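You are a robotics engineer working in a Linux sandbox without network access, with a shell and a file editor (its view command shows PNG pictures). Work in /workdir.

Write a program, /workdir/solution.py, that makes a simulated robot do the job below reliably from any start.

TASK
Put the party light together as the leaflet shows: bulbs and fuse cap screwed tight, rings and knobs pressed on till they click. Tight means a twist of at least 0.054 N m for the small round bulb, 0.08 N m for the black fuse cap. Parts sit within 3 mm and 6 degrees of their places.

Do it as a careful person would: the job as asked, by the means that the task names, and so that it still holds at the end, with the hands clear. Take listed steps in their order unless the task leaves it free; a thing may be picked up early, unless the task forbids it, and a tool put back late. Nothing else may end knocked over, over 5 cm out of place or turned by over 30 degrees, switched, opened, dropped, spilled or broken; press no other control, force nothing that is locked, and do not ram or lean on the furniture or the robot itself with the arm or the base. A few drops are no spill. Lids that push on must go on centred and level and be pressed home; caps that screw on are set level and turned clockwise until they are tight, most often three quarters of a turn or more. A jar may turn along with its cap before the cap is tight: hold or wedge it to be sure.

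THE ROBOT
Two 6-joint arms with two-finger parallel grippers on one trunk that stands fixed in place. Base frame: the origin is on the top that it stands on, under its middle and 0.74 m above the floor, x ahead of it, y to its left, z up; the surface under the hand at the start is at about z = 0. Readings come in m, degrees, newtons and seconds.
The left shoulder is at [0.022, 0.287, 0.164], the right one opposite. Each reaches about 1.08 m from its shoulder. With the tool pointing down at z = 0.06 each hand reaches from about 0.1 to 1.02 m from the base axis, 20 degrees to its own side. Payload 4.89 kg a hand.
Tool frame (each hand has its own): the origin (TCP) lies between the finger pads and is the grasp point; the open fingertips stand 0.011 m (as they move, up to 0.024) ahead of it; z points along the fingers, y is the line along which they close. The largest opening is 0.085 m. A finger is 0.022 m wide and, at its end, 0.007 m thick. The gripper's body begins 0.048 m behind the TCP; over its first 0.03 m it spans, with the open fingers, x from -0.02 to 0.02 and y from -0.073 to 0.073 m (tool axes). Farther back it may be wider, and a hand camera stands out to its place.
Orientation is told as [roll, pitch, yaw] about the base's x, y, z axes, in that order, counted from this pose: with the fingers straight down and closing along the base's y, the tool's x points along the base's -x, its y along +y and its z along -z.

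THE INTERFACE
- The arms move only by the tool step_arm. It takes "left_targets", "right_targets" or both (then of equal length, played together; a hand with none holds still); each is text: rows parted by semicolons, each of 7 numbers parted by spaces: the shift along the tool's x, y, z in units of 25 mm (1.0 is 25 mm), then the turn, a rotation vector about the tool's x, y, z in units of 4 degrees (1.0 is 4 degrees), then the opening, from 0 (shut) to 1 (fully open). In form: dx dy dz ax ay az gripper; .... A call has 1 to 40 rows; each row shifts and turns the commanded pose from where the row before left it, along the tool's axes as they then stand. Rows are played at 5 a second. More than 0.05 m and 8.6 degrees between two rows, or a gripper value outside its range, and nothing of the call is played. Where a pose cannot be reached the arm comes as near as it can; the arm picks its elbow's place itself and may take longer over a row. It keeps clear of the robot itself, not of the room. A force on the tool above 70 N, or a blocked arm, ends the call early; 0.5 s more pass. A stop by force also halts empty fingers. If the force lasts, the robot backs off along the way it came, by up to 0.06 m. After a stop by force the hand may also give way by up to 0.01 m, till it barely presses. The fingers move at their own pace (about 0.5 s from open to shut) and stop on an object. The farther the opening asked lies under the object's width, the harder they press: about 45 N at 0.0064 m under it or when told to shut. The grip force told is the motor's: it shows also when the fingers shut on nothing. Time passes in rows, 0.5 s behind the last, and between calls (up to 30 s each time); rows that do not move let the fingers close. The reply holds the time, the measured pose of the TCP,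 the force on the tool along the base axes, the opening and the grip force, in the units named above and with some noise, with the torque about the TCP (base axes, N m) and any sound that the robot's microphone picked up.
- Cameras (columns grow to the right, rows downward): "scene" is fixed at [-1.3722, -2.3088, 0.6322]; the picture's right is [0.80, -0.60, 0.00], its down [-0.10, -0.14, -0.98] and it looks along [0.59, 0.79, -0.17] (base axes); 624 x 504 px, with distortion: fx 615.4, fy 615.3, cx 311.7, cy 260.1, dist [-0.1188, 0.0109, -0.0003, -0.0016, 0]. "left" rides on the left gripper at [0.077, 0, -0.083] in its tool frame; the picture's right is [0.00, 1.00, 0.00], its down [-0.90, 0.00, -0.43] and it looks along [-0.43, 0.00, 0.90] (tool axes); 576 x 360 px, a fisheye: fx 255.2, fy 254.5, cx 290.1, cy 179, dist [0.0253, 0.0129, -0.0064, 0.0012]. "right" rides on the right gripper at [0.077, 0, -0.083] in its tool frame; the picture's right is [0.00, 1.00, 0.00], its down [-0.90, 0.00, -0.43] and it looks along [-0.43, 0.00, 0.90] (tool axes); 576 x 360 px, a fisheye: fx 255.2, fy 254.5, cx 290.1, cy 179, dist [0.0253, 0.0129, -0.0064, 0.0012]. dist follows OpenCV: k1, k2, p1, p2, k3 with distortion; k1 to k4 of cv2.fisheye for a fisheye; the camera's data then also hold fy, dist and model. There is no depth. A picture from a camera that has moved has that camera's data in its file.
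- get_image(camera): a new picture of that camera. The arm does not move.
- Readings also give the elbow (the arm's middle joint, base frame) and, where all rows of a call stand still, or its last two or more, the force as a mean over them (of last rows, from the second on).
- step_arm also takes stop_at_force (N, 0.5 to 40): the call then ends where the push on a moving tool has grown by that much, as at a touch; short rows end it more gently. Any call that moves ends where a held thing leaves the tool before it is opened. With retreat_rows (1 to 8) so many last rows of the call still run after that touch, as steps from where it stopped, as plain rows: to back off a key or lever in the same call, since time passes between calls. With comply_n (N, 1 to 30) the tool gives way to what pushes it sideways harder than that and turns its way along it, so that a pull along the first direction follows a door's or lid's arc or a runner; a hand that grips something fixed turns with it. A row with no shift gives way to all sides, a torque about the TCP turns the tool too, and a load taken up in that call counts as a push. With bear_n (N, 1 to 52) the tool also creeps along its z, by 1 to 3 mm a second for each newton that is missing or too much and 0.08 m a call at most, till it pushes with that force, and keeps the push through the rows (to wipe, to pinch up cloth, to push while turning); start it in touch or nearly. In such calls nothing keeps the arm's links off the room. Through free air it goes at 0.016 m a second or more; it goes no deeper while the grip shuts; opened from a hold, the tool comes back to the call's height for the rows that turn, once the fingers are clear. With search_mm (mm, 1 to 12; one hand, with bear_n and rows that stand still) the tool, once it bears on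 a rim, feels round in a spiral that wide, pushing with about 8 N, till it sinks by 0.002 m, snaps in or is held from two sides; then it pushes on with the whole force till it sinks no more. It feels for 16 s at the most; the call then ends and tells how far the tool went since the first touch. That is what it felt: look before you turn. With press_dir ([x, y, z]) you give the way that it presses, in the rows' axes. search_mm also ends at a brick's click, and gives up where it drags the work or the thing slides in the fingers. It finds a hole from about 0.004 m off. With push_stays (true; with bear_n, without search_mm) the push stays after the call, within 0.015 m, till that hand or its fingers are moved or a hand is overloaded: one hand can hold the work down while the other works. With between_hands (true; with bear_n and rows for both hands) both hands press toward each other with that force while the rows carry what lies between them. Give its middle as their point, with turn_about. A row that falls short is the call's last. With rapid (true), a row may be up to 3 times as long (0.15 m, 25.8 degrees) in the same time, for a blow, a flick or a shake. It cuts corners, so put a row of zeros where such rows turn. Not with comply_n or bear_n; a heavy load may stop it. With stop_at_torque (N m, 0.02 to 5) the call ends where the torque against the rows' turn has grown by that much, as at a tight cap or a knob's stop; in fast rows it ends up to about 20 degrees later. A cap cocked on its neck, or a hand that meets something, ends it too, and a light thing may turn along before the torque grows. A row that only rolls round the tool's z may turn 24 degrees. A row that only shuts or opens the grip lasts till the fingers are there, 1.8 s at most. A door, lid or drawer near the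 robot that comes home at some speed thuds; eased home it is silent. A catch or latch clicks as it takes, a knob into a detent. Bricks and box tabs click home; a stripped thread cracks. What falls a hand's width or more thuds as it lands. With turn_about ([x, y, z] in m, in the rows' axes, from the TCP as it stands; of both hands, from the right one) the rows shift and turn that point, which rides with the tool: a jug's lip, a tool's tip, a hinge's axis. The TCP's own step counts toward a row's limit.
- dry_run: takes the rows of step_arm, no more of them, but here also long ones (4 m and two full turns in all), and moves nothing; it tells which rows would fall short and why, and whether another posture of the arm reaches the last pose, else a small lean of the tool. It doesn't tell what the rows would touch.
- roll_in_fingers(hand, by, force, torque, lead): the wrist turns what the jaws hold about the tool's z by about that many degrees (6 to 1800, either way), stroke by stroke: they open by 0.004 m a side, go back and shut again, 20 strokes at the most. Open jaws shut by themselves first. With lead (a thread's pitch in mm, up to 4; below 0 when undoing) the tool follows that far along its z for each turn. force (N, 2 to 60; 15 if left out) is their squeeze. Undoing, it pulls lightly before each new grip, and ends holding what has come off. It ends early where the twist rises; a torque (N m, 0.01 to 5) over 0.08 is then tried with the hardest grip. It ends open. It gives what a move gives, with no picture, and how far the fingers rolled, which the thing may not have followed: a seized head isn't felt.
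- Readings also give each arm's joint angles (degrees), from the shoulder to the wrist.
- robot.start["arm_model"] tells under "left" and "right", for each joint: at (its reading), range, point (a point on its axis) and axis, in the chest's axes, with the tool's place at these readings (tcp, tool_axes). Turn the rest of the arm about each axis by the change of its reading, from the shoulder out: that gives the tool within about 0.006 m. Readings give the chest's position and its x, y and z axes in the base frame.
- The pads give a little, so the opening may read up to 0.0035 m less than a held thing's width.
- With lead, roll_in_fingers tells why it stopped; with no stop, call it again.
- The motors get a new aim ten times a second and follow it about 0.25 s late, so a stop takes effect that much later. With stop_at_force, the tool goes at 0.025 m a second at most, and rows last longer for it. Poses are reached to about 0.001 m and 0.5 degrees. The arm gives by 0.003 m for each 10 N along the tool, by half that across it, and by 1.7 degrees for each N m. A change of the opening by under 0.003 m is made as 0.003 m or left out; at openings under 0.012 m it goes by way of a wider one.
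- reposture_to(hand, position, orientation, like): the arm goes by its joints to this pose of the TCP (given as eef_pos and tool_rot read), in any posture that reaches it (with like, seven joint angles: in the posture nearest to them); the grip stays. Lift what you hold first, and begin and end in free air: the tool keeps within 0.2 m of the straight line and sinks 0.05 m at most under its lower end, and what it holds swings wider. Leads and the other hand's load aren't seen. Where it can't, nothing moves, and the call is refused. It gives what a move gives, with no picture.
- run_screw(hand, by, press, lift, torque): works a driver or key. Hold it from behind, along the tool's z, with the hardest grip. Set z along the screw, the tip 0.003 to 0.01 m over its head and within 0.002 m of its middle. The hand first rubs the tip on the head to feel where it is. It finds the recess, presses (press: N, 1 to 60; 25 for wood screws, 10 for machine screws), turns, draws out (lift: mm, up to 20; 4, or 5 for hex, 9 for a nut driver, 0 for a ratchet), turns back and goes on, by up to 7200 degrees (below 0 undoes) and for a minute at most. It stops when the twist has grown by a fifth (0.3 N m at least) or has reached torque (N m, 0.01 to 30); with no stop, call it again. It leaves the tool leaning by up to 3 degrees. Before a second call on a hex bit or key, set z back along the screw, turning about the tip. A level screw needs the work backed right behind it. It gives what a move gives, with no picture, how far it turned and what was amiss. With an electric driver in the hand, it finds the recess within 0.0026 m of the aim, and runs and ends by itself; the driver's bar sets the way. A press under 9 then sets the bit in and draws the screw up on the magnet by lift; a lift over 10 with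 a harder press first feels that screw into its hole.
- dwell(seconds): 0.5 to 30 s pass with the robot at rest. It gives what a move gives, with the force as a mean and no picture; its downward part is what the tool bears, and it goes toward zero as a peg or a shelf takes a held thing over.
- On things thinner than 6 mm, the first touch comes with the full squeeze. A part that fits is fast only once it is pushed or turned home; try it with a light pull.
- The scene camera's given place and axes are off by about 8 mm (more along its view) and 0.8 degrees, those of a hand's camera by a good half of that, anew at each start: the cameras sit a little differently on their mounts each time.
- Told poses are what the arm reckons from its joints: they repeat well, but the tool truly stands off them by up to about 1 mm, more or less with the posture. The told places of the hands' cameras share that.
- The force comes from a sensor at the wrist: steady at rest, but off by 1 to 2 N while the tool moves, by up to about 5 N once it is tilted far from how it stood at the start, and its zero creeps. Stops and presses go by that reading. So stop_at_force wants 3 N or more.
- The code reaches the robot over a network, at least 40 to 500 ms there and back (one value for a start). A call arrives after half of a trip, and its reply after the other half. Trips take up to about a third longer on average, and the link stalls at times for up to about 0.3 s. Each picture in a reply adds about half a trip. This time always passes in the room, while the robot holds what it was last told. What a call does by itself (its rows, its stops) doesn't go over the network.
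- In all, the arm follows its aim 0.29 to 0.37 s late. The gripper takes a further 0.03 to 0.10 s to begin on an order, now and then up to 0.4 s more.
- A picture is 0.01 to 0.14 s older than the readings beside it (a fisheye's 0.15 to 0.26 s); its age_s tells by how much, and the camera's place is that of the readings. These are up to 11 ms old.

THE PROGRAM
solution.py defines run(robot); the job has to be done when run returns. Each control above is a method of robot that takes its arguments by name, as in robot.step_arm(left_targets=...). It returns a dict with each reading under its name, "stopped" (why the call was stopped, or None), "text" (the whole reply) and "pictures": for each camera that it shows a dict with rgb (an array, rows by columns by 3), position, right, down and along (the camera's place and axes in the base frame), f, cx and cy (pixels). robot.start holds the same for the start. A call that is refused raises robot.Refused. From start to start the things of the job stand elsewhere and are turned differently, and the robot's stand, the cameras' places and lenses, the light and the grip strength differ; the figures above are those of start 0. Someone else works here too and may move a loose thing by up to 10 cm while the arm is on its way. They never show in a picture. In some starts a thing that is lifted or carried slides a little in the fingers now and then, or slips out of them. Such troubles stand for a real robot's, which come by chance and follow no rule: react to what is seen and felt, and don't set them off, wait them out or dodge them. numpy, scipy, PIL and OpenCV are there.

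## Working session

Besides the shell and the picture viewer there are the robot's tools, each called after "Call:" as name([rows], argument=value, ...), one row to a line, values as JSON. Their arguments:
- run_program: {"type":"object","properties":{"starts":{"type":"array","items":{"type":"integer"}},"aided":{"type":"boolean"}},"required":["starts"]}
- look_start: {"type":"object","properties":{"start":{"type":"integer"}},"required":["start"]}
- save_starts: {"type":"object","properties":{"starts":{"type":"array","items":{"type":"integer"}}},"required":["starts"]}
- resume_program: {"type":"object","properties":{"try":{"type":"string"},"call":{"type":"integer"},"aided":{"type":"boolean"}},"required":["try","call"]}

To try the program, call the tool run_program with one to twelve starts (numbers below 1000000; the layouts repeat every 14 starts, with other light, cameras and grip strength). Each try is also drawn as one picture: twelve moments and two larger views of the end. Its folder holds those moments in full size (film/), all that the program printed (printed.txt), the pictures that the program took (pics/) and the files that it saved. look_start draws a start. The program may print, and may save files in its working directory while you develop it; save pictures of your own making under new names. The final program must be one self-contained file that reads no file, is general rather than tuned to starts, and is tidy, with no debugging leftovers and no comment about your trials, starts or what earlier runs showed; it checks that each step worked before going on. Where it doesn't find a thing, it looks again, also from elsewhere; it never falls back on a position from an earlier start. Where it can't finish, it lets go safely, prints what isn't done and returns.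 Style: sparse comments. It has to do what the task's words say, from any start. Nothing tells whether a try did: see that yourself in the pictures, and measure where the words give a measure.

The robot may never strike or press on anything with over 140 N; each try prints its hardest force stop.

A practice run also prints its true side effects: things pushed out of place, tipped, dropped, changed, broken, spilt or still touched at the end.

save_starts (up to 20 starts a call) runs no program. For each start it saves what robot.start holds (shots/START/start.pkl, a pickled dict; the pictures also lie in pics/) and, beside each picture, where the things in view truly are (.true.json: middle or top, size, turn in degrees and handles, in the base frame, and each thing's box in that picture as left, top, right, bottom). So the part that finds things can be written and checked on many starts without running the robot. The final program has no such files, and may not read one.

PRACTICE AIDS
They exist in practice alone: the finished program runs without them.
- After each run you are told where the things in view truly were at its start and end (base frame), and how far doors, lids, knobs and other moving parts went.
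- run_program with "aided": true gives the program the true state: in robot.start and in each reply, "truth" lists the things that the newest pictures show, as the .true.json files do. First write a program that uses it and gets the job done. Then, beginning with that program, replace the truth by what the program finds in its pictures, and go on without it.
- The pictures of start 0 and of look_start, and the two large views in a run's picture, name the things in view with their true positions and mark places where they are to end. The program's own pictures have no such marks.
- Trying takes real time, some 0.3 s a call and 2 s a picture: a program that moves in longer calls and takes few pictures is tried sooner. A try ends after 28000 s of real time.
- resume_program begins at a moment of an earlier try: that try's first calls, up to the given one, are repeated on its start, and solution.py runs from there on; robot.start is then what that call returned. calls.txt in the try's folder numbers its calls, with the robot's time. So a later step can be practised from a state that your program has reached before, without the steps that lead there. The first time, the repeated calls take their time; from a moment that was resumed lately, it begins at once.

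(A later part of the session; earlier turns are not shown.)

```bash
cd /workdir && cat src/arm.py src/world.py src/plan.py src/dbg.py
```

```text
def angle_between(A, B):
    return np.degrees(np.linalg.norm(cv2.Rodrigues(A.T @ B)[0]))


def part_way(A, B, share):
    return A @ cv2.Rodrigues(cv2.Rodrigues(A.T @ B)[0] * share)[0]


def straight(start, goal, step=0.03):
    n = int(np.ceil(max(1, np.linalg.norm(goal[0] - start[0]) / step, angle_between(start[1], goal[1]) / 8)))
    return [(start[0] + (goal[0] - start[0]) * t, part_way(start[1], goal[1], t)) for t in np.arange(1, n + 1) / n]


def lifted(pose, rise):
    return pose[0] + rise * UP, pose[1]


def at_least(pose, z):
    return lifted(pose, max(z - pose[0][2], 0.0))


def hand_balls(width):
    """The gripper and its camera as balls (x, y, z, radius) in the tool frame."""
    y, z = width / 2, tip_reach(width)
    finger = [(x, y + 0.004, z - 0.004, 0.0045) for x in (-0.007, 0, 0.007)]
    finger += [(x, y + out, z - back, r) for x in (-0.006, 0.006) for out, back, r in
               ((0.005, 0.013, 0.006), (0.006, 0.024, 0.007), (0.008, 0.036, 0.01))]
    finger += [(0, y + 0.015, z - 0.053, 0.019), (0, y / 2 + 0.024, z / 2 - 0.072, 0.025)]
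    body = [(0, 0, -0.1, 0.044), (0, 0, -0.135, 0.044), (*CAMERA, 0.026), (0.05, 0, -0.115, 0.026)]
    return np.array(finger + [(a, -b, c, r) for a, b, c, r in finger] + body)


def beads(capsules):
    return np.vstack([np.linspace([*a, r], [*b, r], 2 + int(np.linalg.norm(b - a) / 0.04)) for a, b, r in zip(*capsules)])


def capsule_gap(balls, capsules):
    a, b, r = capsules
    offset, axis = balls[:, None, :3] - a, b - a
    share = np.clip((offset * axis).sum(-1) / ((axis**2).sum(-1) + 1e-12), 0, 1)
    return (np.linalg.norm(offset - share[..., None] * axis, axis=-1) - r - balls[:, 3:]).min()


class Slipped(Exception):
    """A held part has left the fingers."""


class Arm:
    """One arm; keeps track of the pose that it was last told, since rows count from there."""

    def __init__(self, rig, hand):
        self.rig, self.hand = rig, hand
        self.chain = Chain(hand, rig.robot.start["arm_model"][hand])
        self.aim, self.opening, self.mount = self.pose, 0.085, np.zeros(6)
        self.held = None  # the part between the fingers, in the tool frame
        self.parked = False

    def reads(self, name):
        return np.array(self.rig.reading[f"{self.hand}_{name}"])

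    @property
    def pose(self):
        return self.reads("eef_pos"), Rotation.from_euler("xyz", self.reads("tool_rot"), degrees=True).as_matrix() @ TOOL_DOWN

    @property
    def width(self):
        return float(self.reads("gripper_width"))

    @property
    def other(self):
        return next(arm for arm in self.rig.arms if arm is not self)

    def capsules(self, pose):
        """The whole arm with its hand, roughly."""
        p, R = pose
        hand = (p + np.array([[0, 0, -0.1], CAMERA]) @ R.T, p + np.array([[0, 0, -0.04], CAMERA]) @ R.T, np.array([0.075, 0.03]))
        return joined(self.chain.links(self.chain.chart(p, R))[0], hand)

    def arc(self, start, goal, least=1):
        """Poses that lead from start to goal by turning the joints evenly."""
        a, b = self.chain.chart(*start), self.chain.chart(*goal)
        n = least
        while True:
            poses = [self.chain.pose(c) for c in np.linspace(a, b, n + 1)]
            excess = max(max(np.linalg.norm(u[0] - v[0]) / 0.04, angle_between(u[1], v[1]) / 8.2) for u, v in zip(poses, poses[1:]))
            if excess <= 1:
                return poses[1:]
            n = int(n * excess) + 1

    def rows(self, poses):
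        (p, R), rows = self.aim, []
        for q, Q in poses:
            turned = np.degrees(Rotation.from_matrix(R.T @ Q).as_rotvec())
            rows.append([*(R.T @ (q - p) / 0.025), *(turned / 4), np.clip(self.opening / 0.085, 0, 1)])
            p, R = q, Q
        return {f"{self.hand}_targets": ";".join(" ".join(f"{value:.5f}" for value in row) for row in rows)}

    def settle(self, target=None):
        p, R = self.pose
        if target is None or np.linalg.norm(p - target[0]) > 0.0012 or angle_between(R, target[1]) > 0.45:
            self.aim = p, R
        else:
            self.aim = target[0] + 0.3 * (p - target[0]), part_way(target[1], R, 0.3)

    def at(self, pose, within=0.003):
        return bool(np.linalg.norm(self.pose[0] - pose[0]) < within and angle_between(self.pose[1], pose[1]) < 2)

    def play(self, poses, **options):
        """Plays the poses and rests at the last; gives the reply of the last call."""
        poses = [*poses, *poses[-1:] * 2]
        while True:
            now, poses = poses[:40], poses[40:]
            reply = self.rig.call("step_arm", **self.rows(now), **options)
            lost = self.held is not None and not self.holds()
            cut = lost or reply["stopped"] is not None or "out of reach" in reply["text"]
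            if cut or not poses:
                self.settle(None if cut or "bear_n" in options else now[-1])
                if lost:
                    raise Slipped(self)
                return reply
            self.aim = now[-1]

    def go(self, goal, step=0.03, **options):
        return self.play(straight(self.aim, goal, step), **options)

    def rise(self, height):
        goal = lifted(self.aim, height)
        if self.go(goal, 0.015)["stopped"]:
            self.go(goal, 0.015)

    def grip(self, width):
        self.opening = width
        self.rig.call("step_arm", **self.rows([self.aim]))

    def holds(self):
        return abs(self.width - self.held.shape.width) < 0.003 and self.reads("grip_force") > 5

    def can_follow(self, poses):
        picked = [poses[i] for i in np.unique(np.linspace(0, len(poses) - 1, 40).round().astype(int))]
        verdict = self.rig.robot.dry_run(**self.rows(picked))["text"]
        if "every row is in reach" not in verdict: note("   dry", self.hand, np.round(self.chain.chart(*poses[-1]), 2), np.round(self.other.chain.chart(*self.other.aim), 2), verdict[:330].replace("\n", " | "))  #D
        return "every row is in reach" in verdict

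    def look(self):
        picture = self.rig.call("get_image", camera=self.hand)["pictures"][self.hand]
        own = self.chain.links(self.chain.chart(*self.pose))[0]
        view = View(picture, self.pose[0], self.mount, self.width, joined(MAST, own, self.other.capsules(self.other.pose)))
        self.rig.keep(view, picture, self)  #D
        return view


class Rig:
    def __init__(self, robot):
        self.robot, self.reading, self.snaps = robot, robot.start, 0
        self.arms = [Arm(self, hand) for hand in HANDS]

    def call(self, name, **arguments):
        reply = getattr(self.robot, name)(**arguments)
        if "left_eef_pos" in reply or "right_eef_pos" in reply:
            self.reading = {**self.reading, **reply}
        self.snaps += any(line.startswith("heard") and "snap" in line for line in reply["text"].splitlines())
        self.log(name, arguments, reply)  #D
        return reply

    def move_both(self, goals):
        n = max(len(arm.arc(arm.aim, goal)) for arm, goal in zip(self.arms, goals)) + 1
        paths = [arm.arc(arm.aim, goal, n) + [goal] * 2 for arm, goal in zip(self.arms, goals)]
        for i in range(0, n + 2, 40):
            left, right = (arm.rows(path[i: i + 40]) for arm, path in zip(self.arms, paths))
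            reply = self.call("step_arm", **left, **right)
            for arm, path in zip(self.arms, paths):
                arm.aim = path[i: i + 40][-1]
            if reply["stopped"]:
                break
        for arm, goal in zip(self.arms, goals):
            arm.settle(goal)


TABLE_LOW, TABLE_HIGH = np.array([-0.06, -0.72]), np.array([0.7, 0.8])
TALL = 0.11
LAMPS = {colour: (x, LAMP_Y) for colour, x in LAMP_X.items()}


class World:
    """What is known of the table: the case and what is on it, the block, the loose parts and all the rest."""

    def __init__(self, arms):
        self.feet = [post(arm.chain.base, 0.076, 0.1) for arm in arms] + [post((0, 0), 0.045, 0.03)]
        self.case = self.block = self.clutter = self.filled = self.room = self.overview = None
        self.parts, self.doubts, self.news = [], [], []
        self.stacks = {spot: [(0.026, 0.006), (0.008, 0.02)] for spot in LAMPS.values()}
        self.stacks.update({spot: [(0.008, 0.02)] for spot in (*SHAFTS, HOLDER)})

    def fixed(self, sink=0.0):
        rows = [(*self.case[:2], self.case[3], 0.18, 0.075, 0.0, PANEL_Z - sink)]
        return rows + ([] if self.block is None else [(*self.block, 0.12, 0.025, 0.0, BLOCK_TOP)])

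    def solids(self, without=None):
        """Everything known on the table, but for one loose part or one spot of the panel."""
        rows = self.fixed(0.006 if without in self.stacks else 0.0)
        for spot, stack in self.stacks.items():
            rows += [post(on_case(self.case, *spot), r, PANEL_Z + top) for r, top in stack if spot != without]
        return Solids(rows + [post(ball, ball[3], part.height) for part in self.parts if part is not without for ball in part.balls()])

    def is_taken(self, points):
        """Whether any of these places belongs to the robot or to a big thing."""
        points = np.atleast_2d(points)[:, :3] * [1, 1, 0]
        taken = (Solids(self.fixed() + self.feet).distance(points) < 0.004) | (at_voxels(self.clutter, points) > 0.5)
        return taken.any() or (self.room is not None and at_voxels(self.room, points + TALL * UP).min() < 0.005)

    def free_spots(self):
        """Places on the table with room around them, and how much."""
        spots = level_grid((0.15, -0.45), (0.5, 0.6), 0.02, 0.0).reshape(-1, 3)
        room = np.minimum(Solids(list(self.solids().rows) + self.feet).distance(spots), at_voxels(self.room, spots + 0.03 * UP))
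        found = []
        for i in np.argsort(-room):
            if room[i] > 0.035 and all(np.linalg.norm(spots[i] - other) > 0.09 for other, _ in found):
                found.append((spots[i], room[i]))
        return found

    def map_table(self, views):
        """Maps the table from the views of a survey, and lists the places that deserve a closer look."""
        first = self.overview is None
        self.place_block(find_block(views, TABLE_LOW, TABLE_HIGH))
        shadows = [(*foot[:5], foot[5] + 0.07, foot[6]) for foot in self.feet] + [(-0.1, 0, 0, 0.15, 0.6, 0, 0.1)]
        if first:
            self.clutter = ndimage.binary_dilation(strangers(views, Solids(self.fixed() + shadows), 0.048)).astype(float)
        self.update(views, TABLE_LOW, TABLE_HIGH)
        known = [(*row[:5], 0.02, row[6]) for row in self.fixed()]
        known += [post(part.middle, part.shape.radius + 0.005, 0.02) for part in self.parts if part.score > SURE]
        if first:
            self.filled = carve(views, strangers(views, Solids(known + shadows), 0.024))
            self.room = distances(self.filled)
            self.parts = [part for part in self.parts if part.in_block or not self.is_taken(part.middle)]
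        else:
            grid = level_grid(TABLE_LOW, TABLE_HIGH, 0.002, 0.006)
            fresh = cv2.GaussianBlur(novelty(views, self.overview, grid).astype(np.float32), (0, 0), 3)
            self.news = [xy for xy in summits(grid, fresh, 0.12, 20) if not self.is_taken(point(xy, 0))]
        self.overview = views
        covered = strangers(views, Solids(known + self.feet), 0.008).astype(np.float32)
        lone = cv2.GaussianBlur(covered, (0, 0), 1.5) - cv2.GaussianBlur(covered, (0, 0), 5)
        self.doubts = []
        for xy in [part.p[:2] for part in self.parts if part.score < SURE] + summits(FLOOR_PLAN, lone * (self.clutter == 0), 0.1, 4):
            on_table = (xy > TABLE_LOW).all() and (xy < TABLE_HIGH).all() and not self.is_taken(point(xy, 0))
            if on_table and all(np.linalg.norm(xy - other) > 0.06 for other in self.doubts):
                self.doubts.append(xy)

    def place_block(self, block):
        """Takes over a new sighting of the block; the fuse goes with it as long as it hasn't been taken out."""
        if block is None:
            return
        if self.block is None or any(part.in_block for part in self.parts):
            fuse = Part("fuse", point(block, FUSE_FOOT) + 0.1 * heading(np.degrees(block[2])), np.eye(3), score=0.5)
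            self.parts = [part for part in self.parts if not part.in_block] + [fuse]
        self.block = block

    def sight_block(self, views):
        """Corrects the block's pose by close pictures; False if they don't show it."""
        block, agreement = fit_outline(views, block_outline, self.block, (5, 3, 2), np.array([0.005, 0.005, 0.03]))
        note(f"   block {np.round((block - self.block) * 1000, 1)} {agreement:.2f}")  #D
        if agreement < 0.45:
            block = find_block(views[-1:], self.block[:2] - 0.26, self.block[:2] + 0.26)
        self.place_block(block)
        return block is not None

    def make_room(self, part):
        """Takes a part that was mapped as something else out of the things to keep clear of."""
        if at_voxels(self.room, point(part.middle, ROOM_LOW[2])[None])[0] < 0:
            near = np.linalg.norm(VOXELS[..., :2] - part.middle[:2], axis=-1) < part.shape.radius + 0.025
            self.filled[near & (VOXELS[..., 2] < TALL)] = False
            self.room = distances(self.filled)

    def update(self, views, low, high):
        """Brings the loose parts between low and high up to date."""
        def shows(part):
            inside = (part.p[:2] > low).all() and (part.p[:2] < high).all()
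            in_view = any(view.sees(part.middle + part.shape.radius * AROUND).mean() > 0.8 for view in views)
            return inside and in_view and part.kind != "fuse" and not part.is_upset

        shown = [part for part in self.parts if shows(part)]
        hidden = [part for part in self.parts if part not in shown]
        fresh = [part for part in guesses(views, low, high) if not self.is_taken(part.balls())]
        found = surest(appraise(part, views) for part in shown + fresh)
        found = [part for part in found if not any(part.overlaps(other) for other in hidden)]
        unclear = [replace(part, score=0.5 * part.score) for part in shown if not any(part.overlaps(other) for other in found)
                   and bareness(views, point(part.p, 0.0) + 0.7 * part.shape.radius * AROUND[None]).mean() < 0.6]
        self.parts = hidden + found + unclear

    def add(self, part):
        self.parts = [other for other in self.parts if not part.overlaps(other)] + [part]

    def matches(self, kind, colour, least=LIKELY):
        return [part for part in self.parts if (part.kind, part.colour) == (kind, colour) and part.score > least]

    def sight_case(self, view, held=None):
        """Corrects the case's pose by one picture; False if the picture doesn't show it."""
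        if held is not None:
            view.cover(held.outline(view.p)[0])
        for searched in (False, True):
            start = find_case([view])[0] if searched else self.case
            if start is None:
                break
            masked = copy(view)
            masked.open = view.open.copy()
            for spot, stack in self.stacks.items():
                for r, top in stack:
                    masked.cover(on_case(start, *spot) + np.vstack([r * AROUND, r * AROUND + top * UP]))
            case, agreement = fit_outline([masked], panel_outline, start, (5, 2.5, 1.5), np.array([0.003, 0.003, 0.0002, 0.02]))
            note(f"   case {np.round((case - self.case) * 1000, 1)} {agreement:.2f}")  #D
            if agreement > 0.45:
                self.case = np.array([*case[:2], self.case[2], case[3]])
                return True
        return False


TRAVEL_HEIGHTS = (0.12, 0.16, 0.2, 0.26, 0.33)
PARKING = [np.array([swing, reach, 0.3, 0.0, 90.0, 0.0]) for swing, reach in ((-55, 0.33), (-90, 0.3), (-130, 0.38), (-160, 0.48))]
WALL_X, BETWEEN_ARMS = 0.705, 0.035
YAWS = range(-180, 180, 15)


class Stuck(Exception):
    """A step that can't be done."""


@dataclass
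class Option:
    """A way to do something: the poses that it needs, the first being where the arm arrives."""

    arm: Arm
    poses: list
    cost: float = 0.0
    tag: tuple = ()


class Planner:
    def __init__(self, world, arms):
        self.world, self.arms = world, arms
        self.pillars = {arm: joined(MAST, [part[:2] for part in arm.other.capsules(arm.other.aim)]) for arm in arms}

    def gaps(self, arm, pose, opening, solids, load=None):
        """The room left at this pose to the known things and to everything else, and the arm as balls."""
        links, allowed = arm.chain.links(arm.chain.chart(*pose))
        hand = hand_balls(opening) if load is None else np.vstack([hand_balls(opening), load.balls()])
        hand[:, :3] = pose[0] + hand[:, :3] @ pose[1].T
        wrist, rest = beads([part[7:] for part in links]), beads([part[2:7] for part in links])
        balls = np.vstack([hand, wrist, rest])
        centres, radii = balls[:, :3], balls[:, 3]
        others = [(at_voxels(self.world.room, centres) + np.maximum(centres[:, 2] - ROOM_HIGH[2], 0) - radii).min() + 0.004,
                  (centres[:, 2] - radii)[radii > 0.015].min() - 0.005, WALL_X - (centres[:, 0] + radii).max(),
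                  capsule_gap(np.vstack([hand, wrist]), [part[:4] for part in links]), capsule_gap(balls, self.pillars[arm])]
        return (solids.distance(centres) - radii).min(), min(others) if allowed else -1.0, balls

    def route(self, arm, goal, other):
        """A clear path for the arm to the goal, past the other arm's capsules; None if there is none."""
        solids, opening, chain = self.world.solids(), max(arm.width, arm.opening), arm.chain

        def gaps(pose, load=None):
            known, others, balls = self.gaps(arm, pose, opening, solids, load)
            return np.array([known, min(others, capsule_gap(balls, other) - BETWEEN_ARMS)])

        least = np.min([gaps(arm.aim), gaps(goal), [0.005, 0.014]], 0) - 0.004
        for reach in (None, 0.33, 0.5):
            for z in TRAVEL_HEIGHTS:
                ends = at_least(arm.aim, z), at_least(goal, z)
                charts = [chain.chart(*pose) for pose in ends]
                stops = [ends[0], *(chain.pose([c[0], reach, c[2], 0.0, 90.0, c[5]]) for c in charts if reach), ends[1]]
                level = [pose for a, b in zip(stops, stops[1:]) for pose in arm.arc(a, b)]
                up, down = straight(arm.aim, ends[0]), straight(ends[1], goal)
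                if all((gaps(pose, arm.held) > [0.015, least[1]]).all() for pose in level[::-1]) and \
                        all((gaps(pose) > least).all() for pose in up + down):
                    return up + level + down
        return None

    def follow(self, arm, path):
        reply = arm.play(path)
        return reply["stopped"] is None and arm.at(path[-1])

    def move(self, arm, goal):
        path = self.route(arm, goal, arm.other.capsules(arm.other.aim))
        return path is not None and arm.can_follow(path) and self.follow(arm, path)

    def park(self, arm, chart):
        arm.parked = self.move(arm, arm.chain.pose(chart))
        return arm.parked

    def rate(self, options, opening, solids):
        """The options that are clear of the table's things, best first, each with the arm's balls."""
        rated = []
        for option in options:
            gap, balls = 1.0, []
            for pose in reversed(option.poses):
                *here, body = self.gaps(option.arm, pose, opening, solids)
                gap, balls = min(gap, *here), balls + [body]
                if gap < 0.002:
                    break
            else:
                roll = [option.arm.chain.chart(*pose)[5] for pose in (option.arm.aim, option.poses[0])]
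                cost = option.cost + 3000 * max(0.015 - gap, 0) + 0.03 * abs(roll[0] - roll[1]) + 3 * option.arm.parked
                rated.append((cost, option, np.vstack(balls)))
        return [entry[1:] for entry in sorted(rated, key=lambda entry: entry[0])]

    def reach(self, option, balls):
        """Moves the other arm out of the way and this one to the option's first pose."""
        arm, idle = option.arm, option.arm.other
        places = [(chart, idle.capsules(idle.chain.pose(chart))) for chart in PARKING]
        places = [(None, idle.capsules(idle.aim))] * idle.parked + places
        for chart, other in sorted(places, key=lambda place: -min(capsule_gap(balls, place[1]), 0.08)):
            path = capsule_gap(balls, other) > BETWEEN_ARMS + 0.01 and self.route(arm, option.poses[0], other)
            if path and (chart is None or self.park(idle, chart)):
                if not arm.can_follow(path + option.poses):
                    return False
                arm.parked = False
                return self.follow(arm, path)
        return False

    def retire(self):
        """Takes both arms out of the way."""
        for raised, arm in product((False, False, True), self.arms):
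            if raised and not arm.parked:
                arm.go(at_least(arm.aim, 0.3), 0.02, stop_at_force=15)
            if not arm.parked:
                any(self.park(arm, chart) for chart in PARKING)

    def arrive(self, options, opening, without=None):
        """Takes an arm to the best option that works; None if none does."""
        rated = self.rate(options, opening, self.world.solids(without))[:60]
        for afresh in (False, True) if rated else ():
            if afresh:
                self.retire()
            for option, balls in rated:
                if option.arm.held is None:
                    option.arm.opening = opening
                if self.reach(option, balls):
                    return option
        return None


import pickle, time, sys
np.set_printoptions(suppress=True, linewidth=200)
NOTES = open('notes.txt', 'w'); LOG = open('log.txt', 'w'); KEPT = []; T0 = time.time()
def note(*a):
    print(*a, file=NOTES, flush=True)
def _log(self, name, kw, r):
    self.count += 1
    LOG.write(f'## {self.count} {name} { {k:(v if not isinstance(v,str) else v[-60:]) for k,v in kw.items()} }\n' + r['text'] + '\n'); LOG.flush()
    extra = ' | '.join(l for l in r['text'].split('\n') if not l.startswith(('head pan', 'left_', 'right_', 'chest', 'time', 'left joints', 'right joints', 'fingers rolled', 'strokes')))
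    if extra and name != 'get_image': note(f'   [{self.count} {name[:4]}] {extra[:260]}')
def _keep(self, view, picture, arm):
    KEPT.append(dict(n=len(KEPT), call=self.count, hand=arm.hand, tcp=view.tcp, width=view.width, mount=arm.mount, capsules=view.capsules, pose=arm.pose,
                     held=arm.held and (arm.held.kind, arm.held.p, arm.held.R, arm.held.colour), picture={k: (cv2.imencode('.png', v)[1] if k == 'rgb' else v) for k, v in picture.items()},
                     case=WORLD[0].case if WORLD else None, truth=self.reading.get('truth'), stage=sys._getframe(2).f_code.co_name, step=STEP[:],
                     parts=[(p.kind, p.p, p.R, p.colour, p.score) for p in WORLD[0].parts]))
    with open('views.pkl', 'ab') as f: pickle.dump(KEPT[-1], f)
    KEPT[-1] = None
    note(f'   pic {len(KEPT) - 1} {sys._getframe(2).f_code.co_name}') if sys._getframe(2).f_code.co_name != 'survey' else None
Rig.log, Rig.keep, Rig.count = _log, _keep, 0
WORLD = []; STEP = []
_wi = World.__init__
def _winit(self, arms): _wi(self, arms); WORLD.append(self)
World.__init__ = _winit
def finish(job, left):
    print('left', len(left), 'sim', job.rig.reading['time'], 'real', round(time.time() - T0))
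_run = run
def run(robot):
    import traceback
    try: _run(robot)
    except Exception:
        note(traceback.format_exc()); print('CRASH', traceback.format_exc().splitlines()[-1])
_fp = Job.fit_part
def _fit_part(self, *a):
    STEP[:] = a
    return _fp(self, *a)
Job.fit_part = _fit_part

NAMES = dict(reflector='reflector', bulb='bulb', dome='lamp dome', ring='dome ring', fuse='cartridge fuse', cap='fuse cap', knob='knob')
def true_of(job, part):
    tr = job.rig.reading.get('truth') or []
    if isinstance(tr, dict): tr = tr.get('things', [])
    mid = part.p + part.R[:, 2] * (-0.0085 if part.kind == 'bulb' else part.shape.top / 2)
    c = [t for t in tr if NAMES[part.kind] in t['name'] and 'centre' in t]
    if not c: return None, None
    t = min(c, key=lambda t: np.linalg.norm(t['centre'] - mid))
    return np.array(t['centre']) - mid, t
def _confirmed(self, seen):
    if seen is None: return
    d, t = true_of(self, seen)
    if d is not None: note(f"   TRUE table {np.round(d * 1000, 1)} tilt {t['tilt']}")
def _gripped(self, arm, label='grip'):
    if arm.held is None: return
    if label == 'grip' and arm.held.kind != 'bulb' and 'truth' in self.rig.reading: arm.look()
    d, t = true_of(self, arm.held.carried(arm.pose))
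    if d is not None: note(f"   TRUE {label} {np.round(d @ arm.pose[1] * 1000, 1)} tilt {t['tilt']}")
def _released(self, arm, label='set'):
    view = arm.look()
    kind, spot, colour = STEP
    part = Part(kind, on_case(self.world.case, *spot, FITS[kind].rest), np.eye(3), colour)
    if label == 'set':
        seen = part.fitted([view]); note(f"   seen {np.round((seen.p - part.p)[:2] * 1000, 1)} {seen.score:.2f}")
    d, t = true_of(self, part)
    if d is not None: note(f"   TRUE {label} {np.round(d * 1000, 1)} tilt {t['tilt']}")
Job.confirmed, Job.gripped, Job.released = _confirmed, _gripped, _released
```

```bash
cd /workdir && cat src/parts.py src/find.py src/space.py
```

```text
@dataclass(frozen=True)
class Shape:
    """A round part in its own frame, z along its axis: from the underside's middle, a bulb from its globe's."""

    radius: float
    top: float
    wall: tuple  # radius, from, to
    circles: tuple  # radius, height, and the end that it shows from: 1 the top, -1 the underside
    ball: tuple = ()  # radius, half height, middle, lowest height that shows
    tilts: tuple = (0, 90, 180)  # of its axis, in the ways that it can rest on the table

    @property
    def width(self):
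        return 2 * self.radius


SHAPES = {
    "reflector": Shape(0.0187, 0.014, (0.0185, 0.002, 0.012),
                       ((0.0188, 0.014, 1), (0.0104, 0.0022, 1), (0.0185, 0.0, -1), (0.0104, 0.0, -1))),
    "bulb": Shape(0.0122, 0.012, (0.0053, -0.027, -0.016), ((0.005, -0.0285, -1),), (0.0122, 0.012, 0.0, -0.007), (77,)),
    "dome": Shape(0.0232, 0.052, (0.0232, 0.012, 0.032), ((0.026, 0.001, -1),), (0.0232, 0.019, 0.033, 0.033), (0, 94)),
    "ring": Shape(0.0296, 0.013, (0.0296, 0.002, 0.011),
                  ((0.0292, 0.013, 1), (0.024, 0.0125, 1), (0.0296, 0.0, -1), (0.0265, 0.0, -1))),
    "fuse": Shape(0.0031, 0.032, (0.0031, 0.003, 0.031), ((0.0031, 0.032, 1), (0.0031, 0.0, -1)), (), (90,)),
    "cap": Shape(0.0124, 0.023, (0.0124, 0.002, 0.02), ((0.012, 0.0225, 1), (0.0122, 0.0, -1))),
    "knob": Shape(0.0125, 0.0175, (0.0125, 0.002, 0.015), ((0.0124, 0.0173, 1), (0.0125, 0.0, -1))),
}
FUSE_FOOT, BLOCK_TOP = 0.005, 0.0165
AROUND = np.array([heading(a) for a in np.arange(0, 360, 7.5)])


@dataclass(eq=False)
class Part:
    kind: str
    p: np.ndarray
    R: np.ndarray
    colour: str = None
    score: float = 0.0

    @property
    def shape(self):
        return SHAPES[self.kind]

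    @property
    def name(self):
        return f"{self.colour} {self.kind}" if self.colour else self.kind

    @property
    def axis(self):
        return self.R[:, 2]

    @property
    def middle(self):
        return self.p if self.kind == "bulb" else self.p + 0.5 * self.shape.top * self.axis

    @property
    def lies(self):
        return abs(self.axis[2]) < 0.7

    @property
    def is_upset(self):
        """Whether it rests otherwise than it was laid out."""
        return self.kind != "bulb" and self.axis[2] < 0.7

    @property
    def in_block(self):
        return self.kind == "fuse" and not self.lies

    @property
    def height(self):
        return self.middle[2] + (self.shape.radius if self.lies else 0.5 * self.shape.top)

    def seen_from(self, pose):
        """This part in the frame of the tool at that pose."""
        return replace(self, p=(self.p - pose[0]) @ pose[1], R=pose[1].T @ self.R)

    def carried(self, pose):
        """Where this part, given in the tool frame, is with the tool at that pose."""
        return replace(self, p=pose[0] + pose[1] @ self.p, R=pose[1] @ self.R)

    def turned(self, degrees, shift=0.0):
        R = turn(UP, degrees)
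        return replace(self, p=self.middle + shift + R @ (self.p - self.middle), R=R @ self.R)

    def balls(self):
        if self.kind == "bulb":
            return np.array([[*self.p, 0.0125], [*(self.p - 0.022 * self.axis), 0.008]])
        out = max(0.5 * self.shape.top - self.shape.radius, 0.0)
        return np.array([[*(self.middle + along * self.axis), self.shape.radius] for along in (-out, out)])

    def overlaps(self, other):
        return any(np.linalg.norm((a - b)[:2]) < 0.85 * (a[3] + b[3]) for a in self.balls() for b in other.balls())

    def outline(self, eye):
        """Points and tangents of the edges seen from eye, and which of them show."""
        shape, c = self.shape, (eye - self.p) @ self.R
        along = np.cross(UP, AROUND)
        pieces = []
        for r, z, end in shape.circles:
            ring, shown = r * AROUND + z * UP, np.full(len(AROUND), (c[2] - z) * end > 0)
            if r > 0.92 * shape.wall[0]:
                shown |= AROUND @ c > r + 0.02
            else:
                mouth = ring + (c - ring) * ((end > 0) * shape.top - z) / (c[2] - z)
                shown &= np.hypot(mouth[:, 0], mouth[:, 1]) < 0.95 * shape.radius
            every = 1 if r > 0.01 else 2
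            pieces.append((ring[::every], along[::every], shown[::every]))
        r, low, high = shape.wall
        off, n = max(np.hypot(c[0], c[1]), r), int((high - low) / 0.002) + 2
        for side in (-1, 1):
            line = r * heading(azimuth(c) + side * np.degrees(np.arccos(r / off))) + np.outer(np.linspace(low, high, n), UP)
            pieces.append((line, np.tile(side * UP, (n, 1)), np.full(n, off > 0.3 * abs(c[2]) + r)))
        if shape.ball:
            r, half, z, lowest = shape.ball
            size = np.array([r, r, half])
            d = (c - z * UP) / size
            u = unit(np.cross(d, [0.0, 1.0, 0.01]))
            basis = np.array([u, np.cross(unit(d), u), unit(d)])
            limb = (np.sqrt(1 - 1 / (d @ d)) * AROUND @ basis + d / (d @ d)) * size + z * UP
            pieces.append((limb, unit(along @ basis * size), limb[:, 2] > lowest))
        points, tangents, shown = (np.concatenate(column) for column in zip(*pieces))
        return self.p + points @ self.R.T, tangents @ self.R.T, shown

    def swept(self, views, reach, step=MM):
        """This part, shifted within reach to where the pictures' edges bear it out best, and the evidence for it."""
        shifts = level_grid([-reach] * 2, [reach + step / 2] * 2, step, 0.0).reshape(-1, 3)
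        evidence = np.zeros(len(shifts))
        for view in views:
            points, tangents, shown = self.outline(view.p)
            shown &= view.sees(points)
            if shown.any():
                evidence += (view.support(points[shown], tangents[shown], shifts) - 0.25).sum(1)
        return replace(self, p=self.p + shifts[np.argmax(evidence)]), evidence.max()

    def fitted(self, views, reaches=(3, 2)):
        """This part, shifted and turned on the table till its outline matches the pictures."""
        def moved(x):
            return self.turned(np.degrees(x[2]) * self.lies, point(x, 0.0))

        def outline(view, x):
            points, tangents, shown = moved(x).outline(view.p)
            return points, tangents, np.zeros(len(shown)), shown

        x, score = fit_outline(views, outline, np.zeros(3), reaches, np.array([0.01, 0.01, 0.05]))
        return replace(moved(x), score=score)


def resting(kind, xy, tilt=0.0, toward=0.0, colour=None):
    """A part on the table with its middle at xy and its axis tilted toward that azimuth."""
    shape, R = SHAPES[kind], turn(UP, toward) @ turn([0, 1, 0], tilt)
    part = Part(kind, np.zeros(3), R, colour)
    height = shape.radius + 0.001 * (kind == "dome") if part.lies else 0.5 * shape.top
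    return replace(part, p=point(xy, height) - part.middle)


def lying_bulb(xy, toward):
    """A bulb with its globe at xy, its thread pointing along the azimuth toward."""
    return resting("bulb", xy, SHAPES["bulb"].tilts[0], toward + 180)


LIKELY, SURE = 0.25, 0.42


def blend(views, grid):
    """White-balanced colours on the grid, and the direction of their edges as a doubled angle."""
    colour, swirl, total = 0, 0, 1e-12
    for view in views:
        rgb, sharp = view.plan_view(grid)
        weight = cv2.erode(sharp, np.ones((3, 3))) ** 5
        shade = np.log(rgb.mean(-1) + 10)
        slope = (cv2.Sobel(shade, -1, 0, 1) + 1j * cv2.Sobel(shade, -1, 1, 0)) / 8
        swirl = swirl + weight * slope**2 / (np.abs(slope) ** 2 + 0.015**2)
        colour = colour + weight[..., None] * rgb / view.white
        total = total + weight
    return (colour / total[..., None]).astype(np.float32), (swirl / total).astype(np.complex64)


def roundness(swirl, radius):
    n = int(radius) + 3
    rows, columns = np.mgrid[-n: n + 1, -n: n + 1]
    ring = np.exp(-0.5 * ((np.hypot(rows, columns) - radius) / 0.6) ** 2)
    kernel = (ring / ring.sum() * np.exp(2j * np.arctan2(columns, rows))).astype(np.complex64)
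    return cv2.filter2D(swirl.real, -1, kernel.real) + cv2.filter2D(swirl.imag, -1, kernel.imag)


def best_views(views, p, count):
    def merit(view):
        sight = view.p - p
        return view.sees(p + 0.025 * AROUND[::6]).mean() * sight[2] ** 2 / np.linalg.norm(sight) ** 3

    return [view for view in sorted(views, key=merit, reverse=True)[:count] if view.sees(p[None])[0]]


def warmth(colours):
    return 1 - colours[..., 2] / (colours[..., 0] + 1e-6)


def ramp(value, poor, good):
    return float(np.clip((np.nan_to_num(value, nan=poor) - poor) / (good - poor), 0, 1))


def seen_only(colours):
    return colours[~np.isnan(colours[..., 0])]


def likeness(part, view):
    """How well the colours in and around a part's outline suit its kind, from 0 to 1."""
    if part.kind == "fuse":
        return 1.0
    rim = view.project(part.outline(view.p)[0])
    middle = (rim.min(0) + rim.max(0)) / 2
    directions = AROUND[::2, :2]
    spokes = directions * ((rim - middle) @ directions.T).max(0)[:, None]
    inside = seen_only(view.colours(middle + np.array([0.25, 0.5, 0.7])[:, None, None] * spokes))
    gap = 0.008 * view.focal[0] / np.linalg.norm(part.p - view.p) + 1
    halo = seen_only(view.colours(middle + spokes + gap * directions))
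    if len(inside) < 24 or len(halo) < 8:
        return 0.0
    if part.kind == "dome":
        shares = [hue_mask(200 * c[None], part.colour).mean() for c in (inside, halo)]
        return ramp(shares[0], 0.5, 0.85) * ramp(shares[1], 0.5, 0.15)
    grey = halo[np.ptp(halo, axis=1) < 0.16 * halo.max(1)]
    if len(grey) < 0.6 * len(halo):
        return 0.0
    table = np.median(grey, 0)
    shade, warm = inside.mean(1) / table.mean(), np.median(warmth(inside)) - warmth(table)
    if part.kind == "cap":
        return ramp(np.percentile(shade, 85), 0.85, 0.65) * ramp(abs(warm), 0.25, 0.15)
    if part.kind == "knob":
        return ramp(np.median(shade), 0.7, 0.9) * ramp(warm, 0.025, 0.05) * ramp(warm, 0.3, 0.2)
    if part.kind == "bulb":
        thread = view.colours(view.project(part.p - np.outer(np.linspace(0.016, 0.027, 8), part.axis)[:, None] + 0.002 * AROUND[::8]))
        globe = view.colours(view.project(part.p + 0.005 * AROUND[::6])).mean(0)
        red, _, blue = np.percentile(1 - thread / globe * globe[1] / thread[..., 1:2], 60, axis=(0, 1))
        return ramp(globe.mean() / table.mean(), 0.75, 0.95) * ramp(blue, 0.06, 0.15) * ramp(blue + red, 0.0, 0.05)
    chrome = ramp(abs(warm), 0.15, 0.08) * ramp(np.percentile(shade, 85), 0.4, 0.6)
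    if part.is_upset:
        return chrome
    zones = view.colours(view.project(part.p + 0.013 * UP + np.arange(0.012, 0.0335, 0.0015)[:, None, None] * AROUND))
    steps = np.nan_to_num(np.abs(np.diff(zones.mean(-1), axis=0)))
    inner, outer = (np.percentile(zone.max(0), 40) + 1e-4 for zone in (steps[:6], steps[8:]))
    return chrome * (ramp(outer / inner, 0.8, 1.3) if part.kind == "ring" else ramp(inner / outer, 0.8, 1.5))


def on_brass(bulb, views):
    """The bulb, turned about its globe till its thread lies on the brass in the pictures."""
    angles, swings = np.arange(-30, 31), []
    threads = np.array([turn(UP, angle) @ -bulb.axis for angle in angles])
    for view in views:
        colours = view.colours(view.project(bulb.p + np.linspace(0.017, 0.026, 10)[:, None, None] * threads))
        brass = np.nan_to_num((colours[..., 0] - colours[..., 2]) / (colours[..., 0] + 0.15)).mean(0)
        if np.ptp(brass) > 0.08:
            weights = np.clip((brass - np.percentile(brass, 12)) / np.ptp(brass) - 0.3, 1e-9, 0.25)
            swings.append(np.average(angles, weights=weights))
    return bulb.turned(np.mean(swings or 0.0))


def appraise(part, views, reach=0.008, count=2):
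    """The part fitted to the views that show it best, with a score for edges and colours together."""
    views = best_views(views, part.middle, count)
    swings = range(-15, 16, 5) if part.lies else [0]
    part = max((part.turned(swing).swept(views, reach) for swing in swings), key=lambda found: found[1])[0]
    if not any(likeness(part, view) > 0 for view in views):
        return replace(part, score=0.0)
    part = part.fitted(views)
    if part.kind == "bulb":
        part = on_brass(part, views)
    edges = part.score if part.kind in ("ring", "reflector") else min(1.6 * part.score, 0.3 + 0.7 * part.score)
    return replace(part, score=edges * np.mean([likeness(part, view) for view in views]))


def recognise(kind, colour, xy, views):
    """The part near xy, in whichever of its ways of resting suits the pictures best."""
    poses = [resting(kind, xy, tilt, toward, colour) for tilt in SHAPES[kind].tilts
             for toward in (range(0, 360, 10) if tilt % 180 else [0])]
    rough = sorted((part.swept(views, 0.036, 0.0015) for part in poses), key=lambda found: -found[1])
    likely = [part for rank, (part, _) in enumerate(rough) if rank < 8 or not part.lies]
    fits = [appraise(part, views, 0.002, len(views)) for part in likely]
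    for part in fits:  #D
        note(f"      {part.name} tilt {np.degrees(np.arccos(np.clip(part.axis[2], -1, 1))):.0f} to {azimuth(part.axis):.0f} {np.round(part.middle, 4)} {part.score:.2f} {part.swept(views, 0.0)[1]:.1f}")  #D
    return max(fits, key=lambda part: (part.score > LIKELY, part.swept(views, 0.0)[1]))


def guesses(views, low, high, cell=0.0015):
    """Parts that might lie on the table, from round edges and from spots of colour."""
    grid = level_grid(low, high, cell, 0.013)
    colour, swirl = blend(views, grid)

    def blur(image, radius):
        return cv2.GaussianBlur(image.astype(np.float32), (0, 0), radius / cell)

    def peaks(score, least):
        return summits(grid, score, least, 8)

    def other_end(xy, score):
        places = xy + 0.021 * AROUND[:, :2]
        return places[np.argmax(ndimage.map_coordinates(score, ((places - grid[0, 0, :2]) / cell).T, order=1))]

    shade, warm = colour.mean(-1) + 0.01, warmth(colour)
    rounds = {kind: blur(roundness(swirl, radius / cell), MM) for kind, radius in
              (("ring", 0.0275), ("reflector", 0.019), ("knob", 0.0123))}
    for kind, score in rounds.items():
        yield from (resting(kind, xy) for xy in peaks(score, 0.17))
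    for xy in peaks(1 - blur(shade, 0.005) / blur(shade, 0.02), 0.25):
        yield resting("cap", xy)
    globes, brass = rounds["knob"] + blur(shade, 0.005) / blur(shade, 0.015), blur(warm, 0.003) - blur(warm, 0.012)
    for xy in peaks(brass, 0.07):
        yield lying_bulb(other_end(xy, globes), azimuth(xy - other_end(xy, globes)))
    for xy in peaks(rounds["knob"], 0.17):
        yield lying_bulb(xy, azimuth(other_end(xy, brass) - xy))
    colour = 200 * blend(views, grid + 0.017 * UP.astype(np.float32))[0]
    for name in COLOURS:
        yield from (resting("dome", xy, colour=name) for xy in peaks(blur(hue_mask(colour, name), 0.012), 0.6))


def bareness(views, grid):
    """The share of the views, by their sharpness, that see bare table at each point; 1 where none sees it."""
    laid = [view.plan_view(grid, view.bare) for view in views]
    return (sum(bare * sharp**2 for bare, sharp in laid) + 1e-4) / (sum(sharp**2 for _, sharp in laid) + 1e-4)


def novelty(views, earlier, grid):
    """The share of the views that see something at each point where the same views saw something else earlier."""
    changed, total = 0.0, 1e-4
    for view, old in zip(views, earlier):
        (now, sharp), (then, was_sharp) = view.plan_view(grid), old.plan_view(grid)
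        now, then = (rgb / np.float32(white) for rgb, white in ((now, view.white), (then, old.white)))
        beyond = np.maximum(now - cv2.dilate(then, disc(1)), cv2.erode(then, disc(1)) - now).max(-1)
        weight = np.minimum(sharp, was_sharp) ** 2
        changed = changed + weight * (beyond > 0.05) * (view.plan_view(grid, view.bare)[0] == 0)
        total = total + weight
    return changed / total


def summits(grid, score, least, apart):
    """The grid's places where the score peaks, highest first."""
    tops = (score == cv2.dilate(score, disc(apart))) & (score > least)
    return list(grid[tops][np.argsort(-score[tops]), :2])


def surest(parts):
    """The likely ones among parts that compete for the same places."""
    kept = []
    for part in sorted(parts, key=lambda part: -part.score):
        if part.score > LIKELY and not any(part.overlaps(other) for other in kept):
            kept.append(part)
    return kept


def block_outline(view, block):
    points, tangents = rectangle(0, 0, 0.12, 0.025, 0.006)
    points = np.vstack([points] + [0.0065 * AROUND[::3] + [x, 0, 0] for x in (-0.1, -0.05, 0.0, 0.05)])
    tangents = np.vstack([tangents] + [np.cross(UP, AROUND[::3])] * 4)
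    R = turn(UP, np.degrees(block[2]))
    return point(block, BLOCK_TOP) + points @ R.T, tangents @ R.T, np.ones(len(points)), np.ones(len(points), bool)


def find_block(views, low, high, cell=0.002):
    """(x, y, yaw) of the wooden block, with its fuse end ahead; None if it isn't seen."""
    grid = level_grid(low, high, cell, BLOCK_TOP)
    hsv = cv2.cvtColor(blend(views, grid)[0], cv2.COLOR_RGB2HSV)
    wood = (np.abs(hsv[..., 0] - 32) < 12) & (hsv[..., 1] > 0.22) & (hsv[..., 2] > 0.45)
    best = None, 0.35
    for contour in cv2.findContours(wood.astype(np.uint8), cv2.RETR_EXTERNAL, cv2.CHAIN_APPROX_SIMPLE)[0]:
        (column, row), sides, angle = cv2.minAreaRect(contour)
        if 0.21 < cell * max(sides) < 0.28 and 0.04 < cell * min(sides) < 0.08:
            middle = grid[0, 0, :2] + cell * np.array([row, column])
            for flip in (0, 180):
                yaw = np.radians(flip - angle + (90 if sides[0] > sides[1] else 0))
                near = best_views(views, point(middle, BLOCK_TOP), 3)
                block, score = fit_outline(near, block_outline, [*middle, yaw], (6, 3, 2))
                ahead = heading(np.degrees(block[2]))
                holes = [np.median(np.concatenate([seen_only(v.colours(v.project(end + 0.0045 * AROUND))) for v in near]))
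                         for end in point(block, BLOCK_TOP) + np.outer([-0.1, 0.1], ahead)]
                if score > best[1] and holes[0] < holes[1]:
                    best = block, score
    return best[0]


class Solids:
    """Upright boxes with rounded corners, standing on the table: x, y, yaw, half length, half width, rounding, top."""

    def __init__(self, rows):
        self.rows = np.array(rows, float).reshape(-1, 7)

    def distance(self, points):
        x, y, yaw, length, width, rounding, top = self.rows.T
        dx, dy = points[:, :1] - x, points[:, 1:2] - y
        along = np.maximum(np.abs(dx * np.cos(yaw) + dy * np.sin(yaw)) - length, 0)
        across = np.maximum(np.abs(dy * np.cos(yaw) - dx * np.sin(yaw)) - width, 0)
        out, above = np.hypot(along, across) - rounding, points[:, 2:] - top
        gap = np.hypot(np.maximum(out, 0), np.maximum(above, 0)) + np.minimum(np.maximum(out, above), 0)
        return gap.min(1, initial=1.0)


def post(xy, radius, top):
    return xy[0], xy[1], 0.0, 0.0, 0.0, radius, top


ROOM_LOW, ROOM_HIGH, VOXEL = np.array([-0.1, -0.76, 0.004]), np.array([0.76, 0.84, 0.33]), 0.008
VOXELS = np.stack(np.meshgrid(*map(np.arange, ROOM_LOW, ROOM_HIGH, [VOXEL] * 3), indexing="ij"), -1).astype(np.float32)
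FLOOR_PLAN = VOXELS[:, :, 0] * np.float32([1, 1, 0])


def at_voxels(field, points):
    return ndimage.map_coordinates(field, ((points - ROOM_LOW) / VOXEL).T[: field.ndim], order=1, mode="nearest")


def strangers(views, known, radius):
    """Marks where things at least this big cover the table, other than the known ones."""
    apart = known.distance(FLOOR_PLAN.reshape(-1, 3)).reshape(FLOOR_PLAN.shape[:2]) > 0.012
    covered = (bareness(views, FLOOR_PLAN) < 0.4) & apart
    return cv2.morphologyEx(covered.astype(np.uint8), cv2.MORPH_OPEN, disc(round(radius / VOXEL))) > 0


def carve(views, feet):
    """The voxels of the things on these feet: they rise, a little wider, wherever the pictures don't look through."""
    through = sum(view.sample(view.bare, view.project(VOXELS), cv2.INTER_NEAREST).astype(int) for view in views)
    filled = through < 2
    filled[:, :, 0] = feet
    for k in range(1, filled.shape[2]):
        below = filled[:, :, k - 1]
        filled[:, :, k] &= ndimage.binary_dilation(below) if k == 8 else below
    return filled


def distances(filled):
    return (ndimage.distance_transform_edt(~filled) - 0.5) * VOXEL
```

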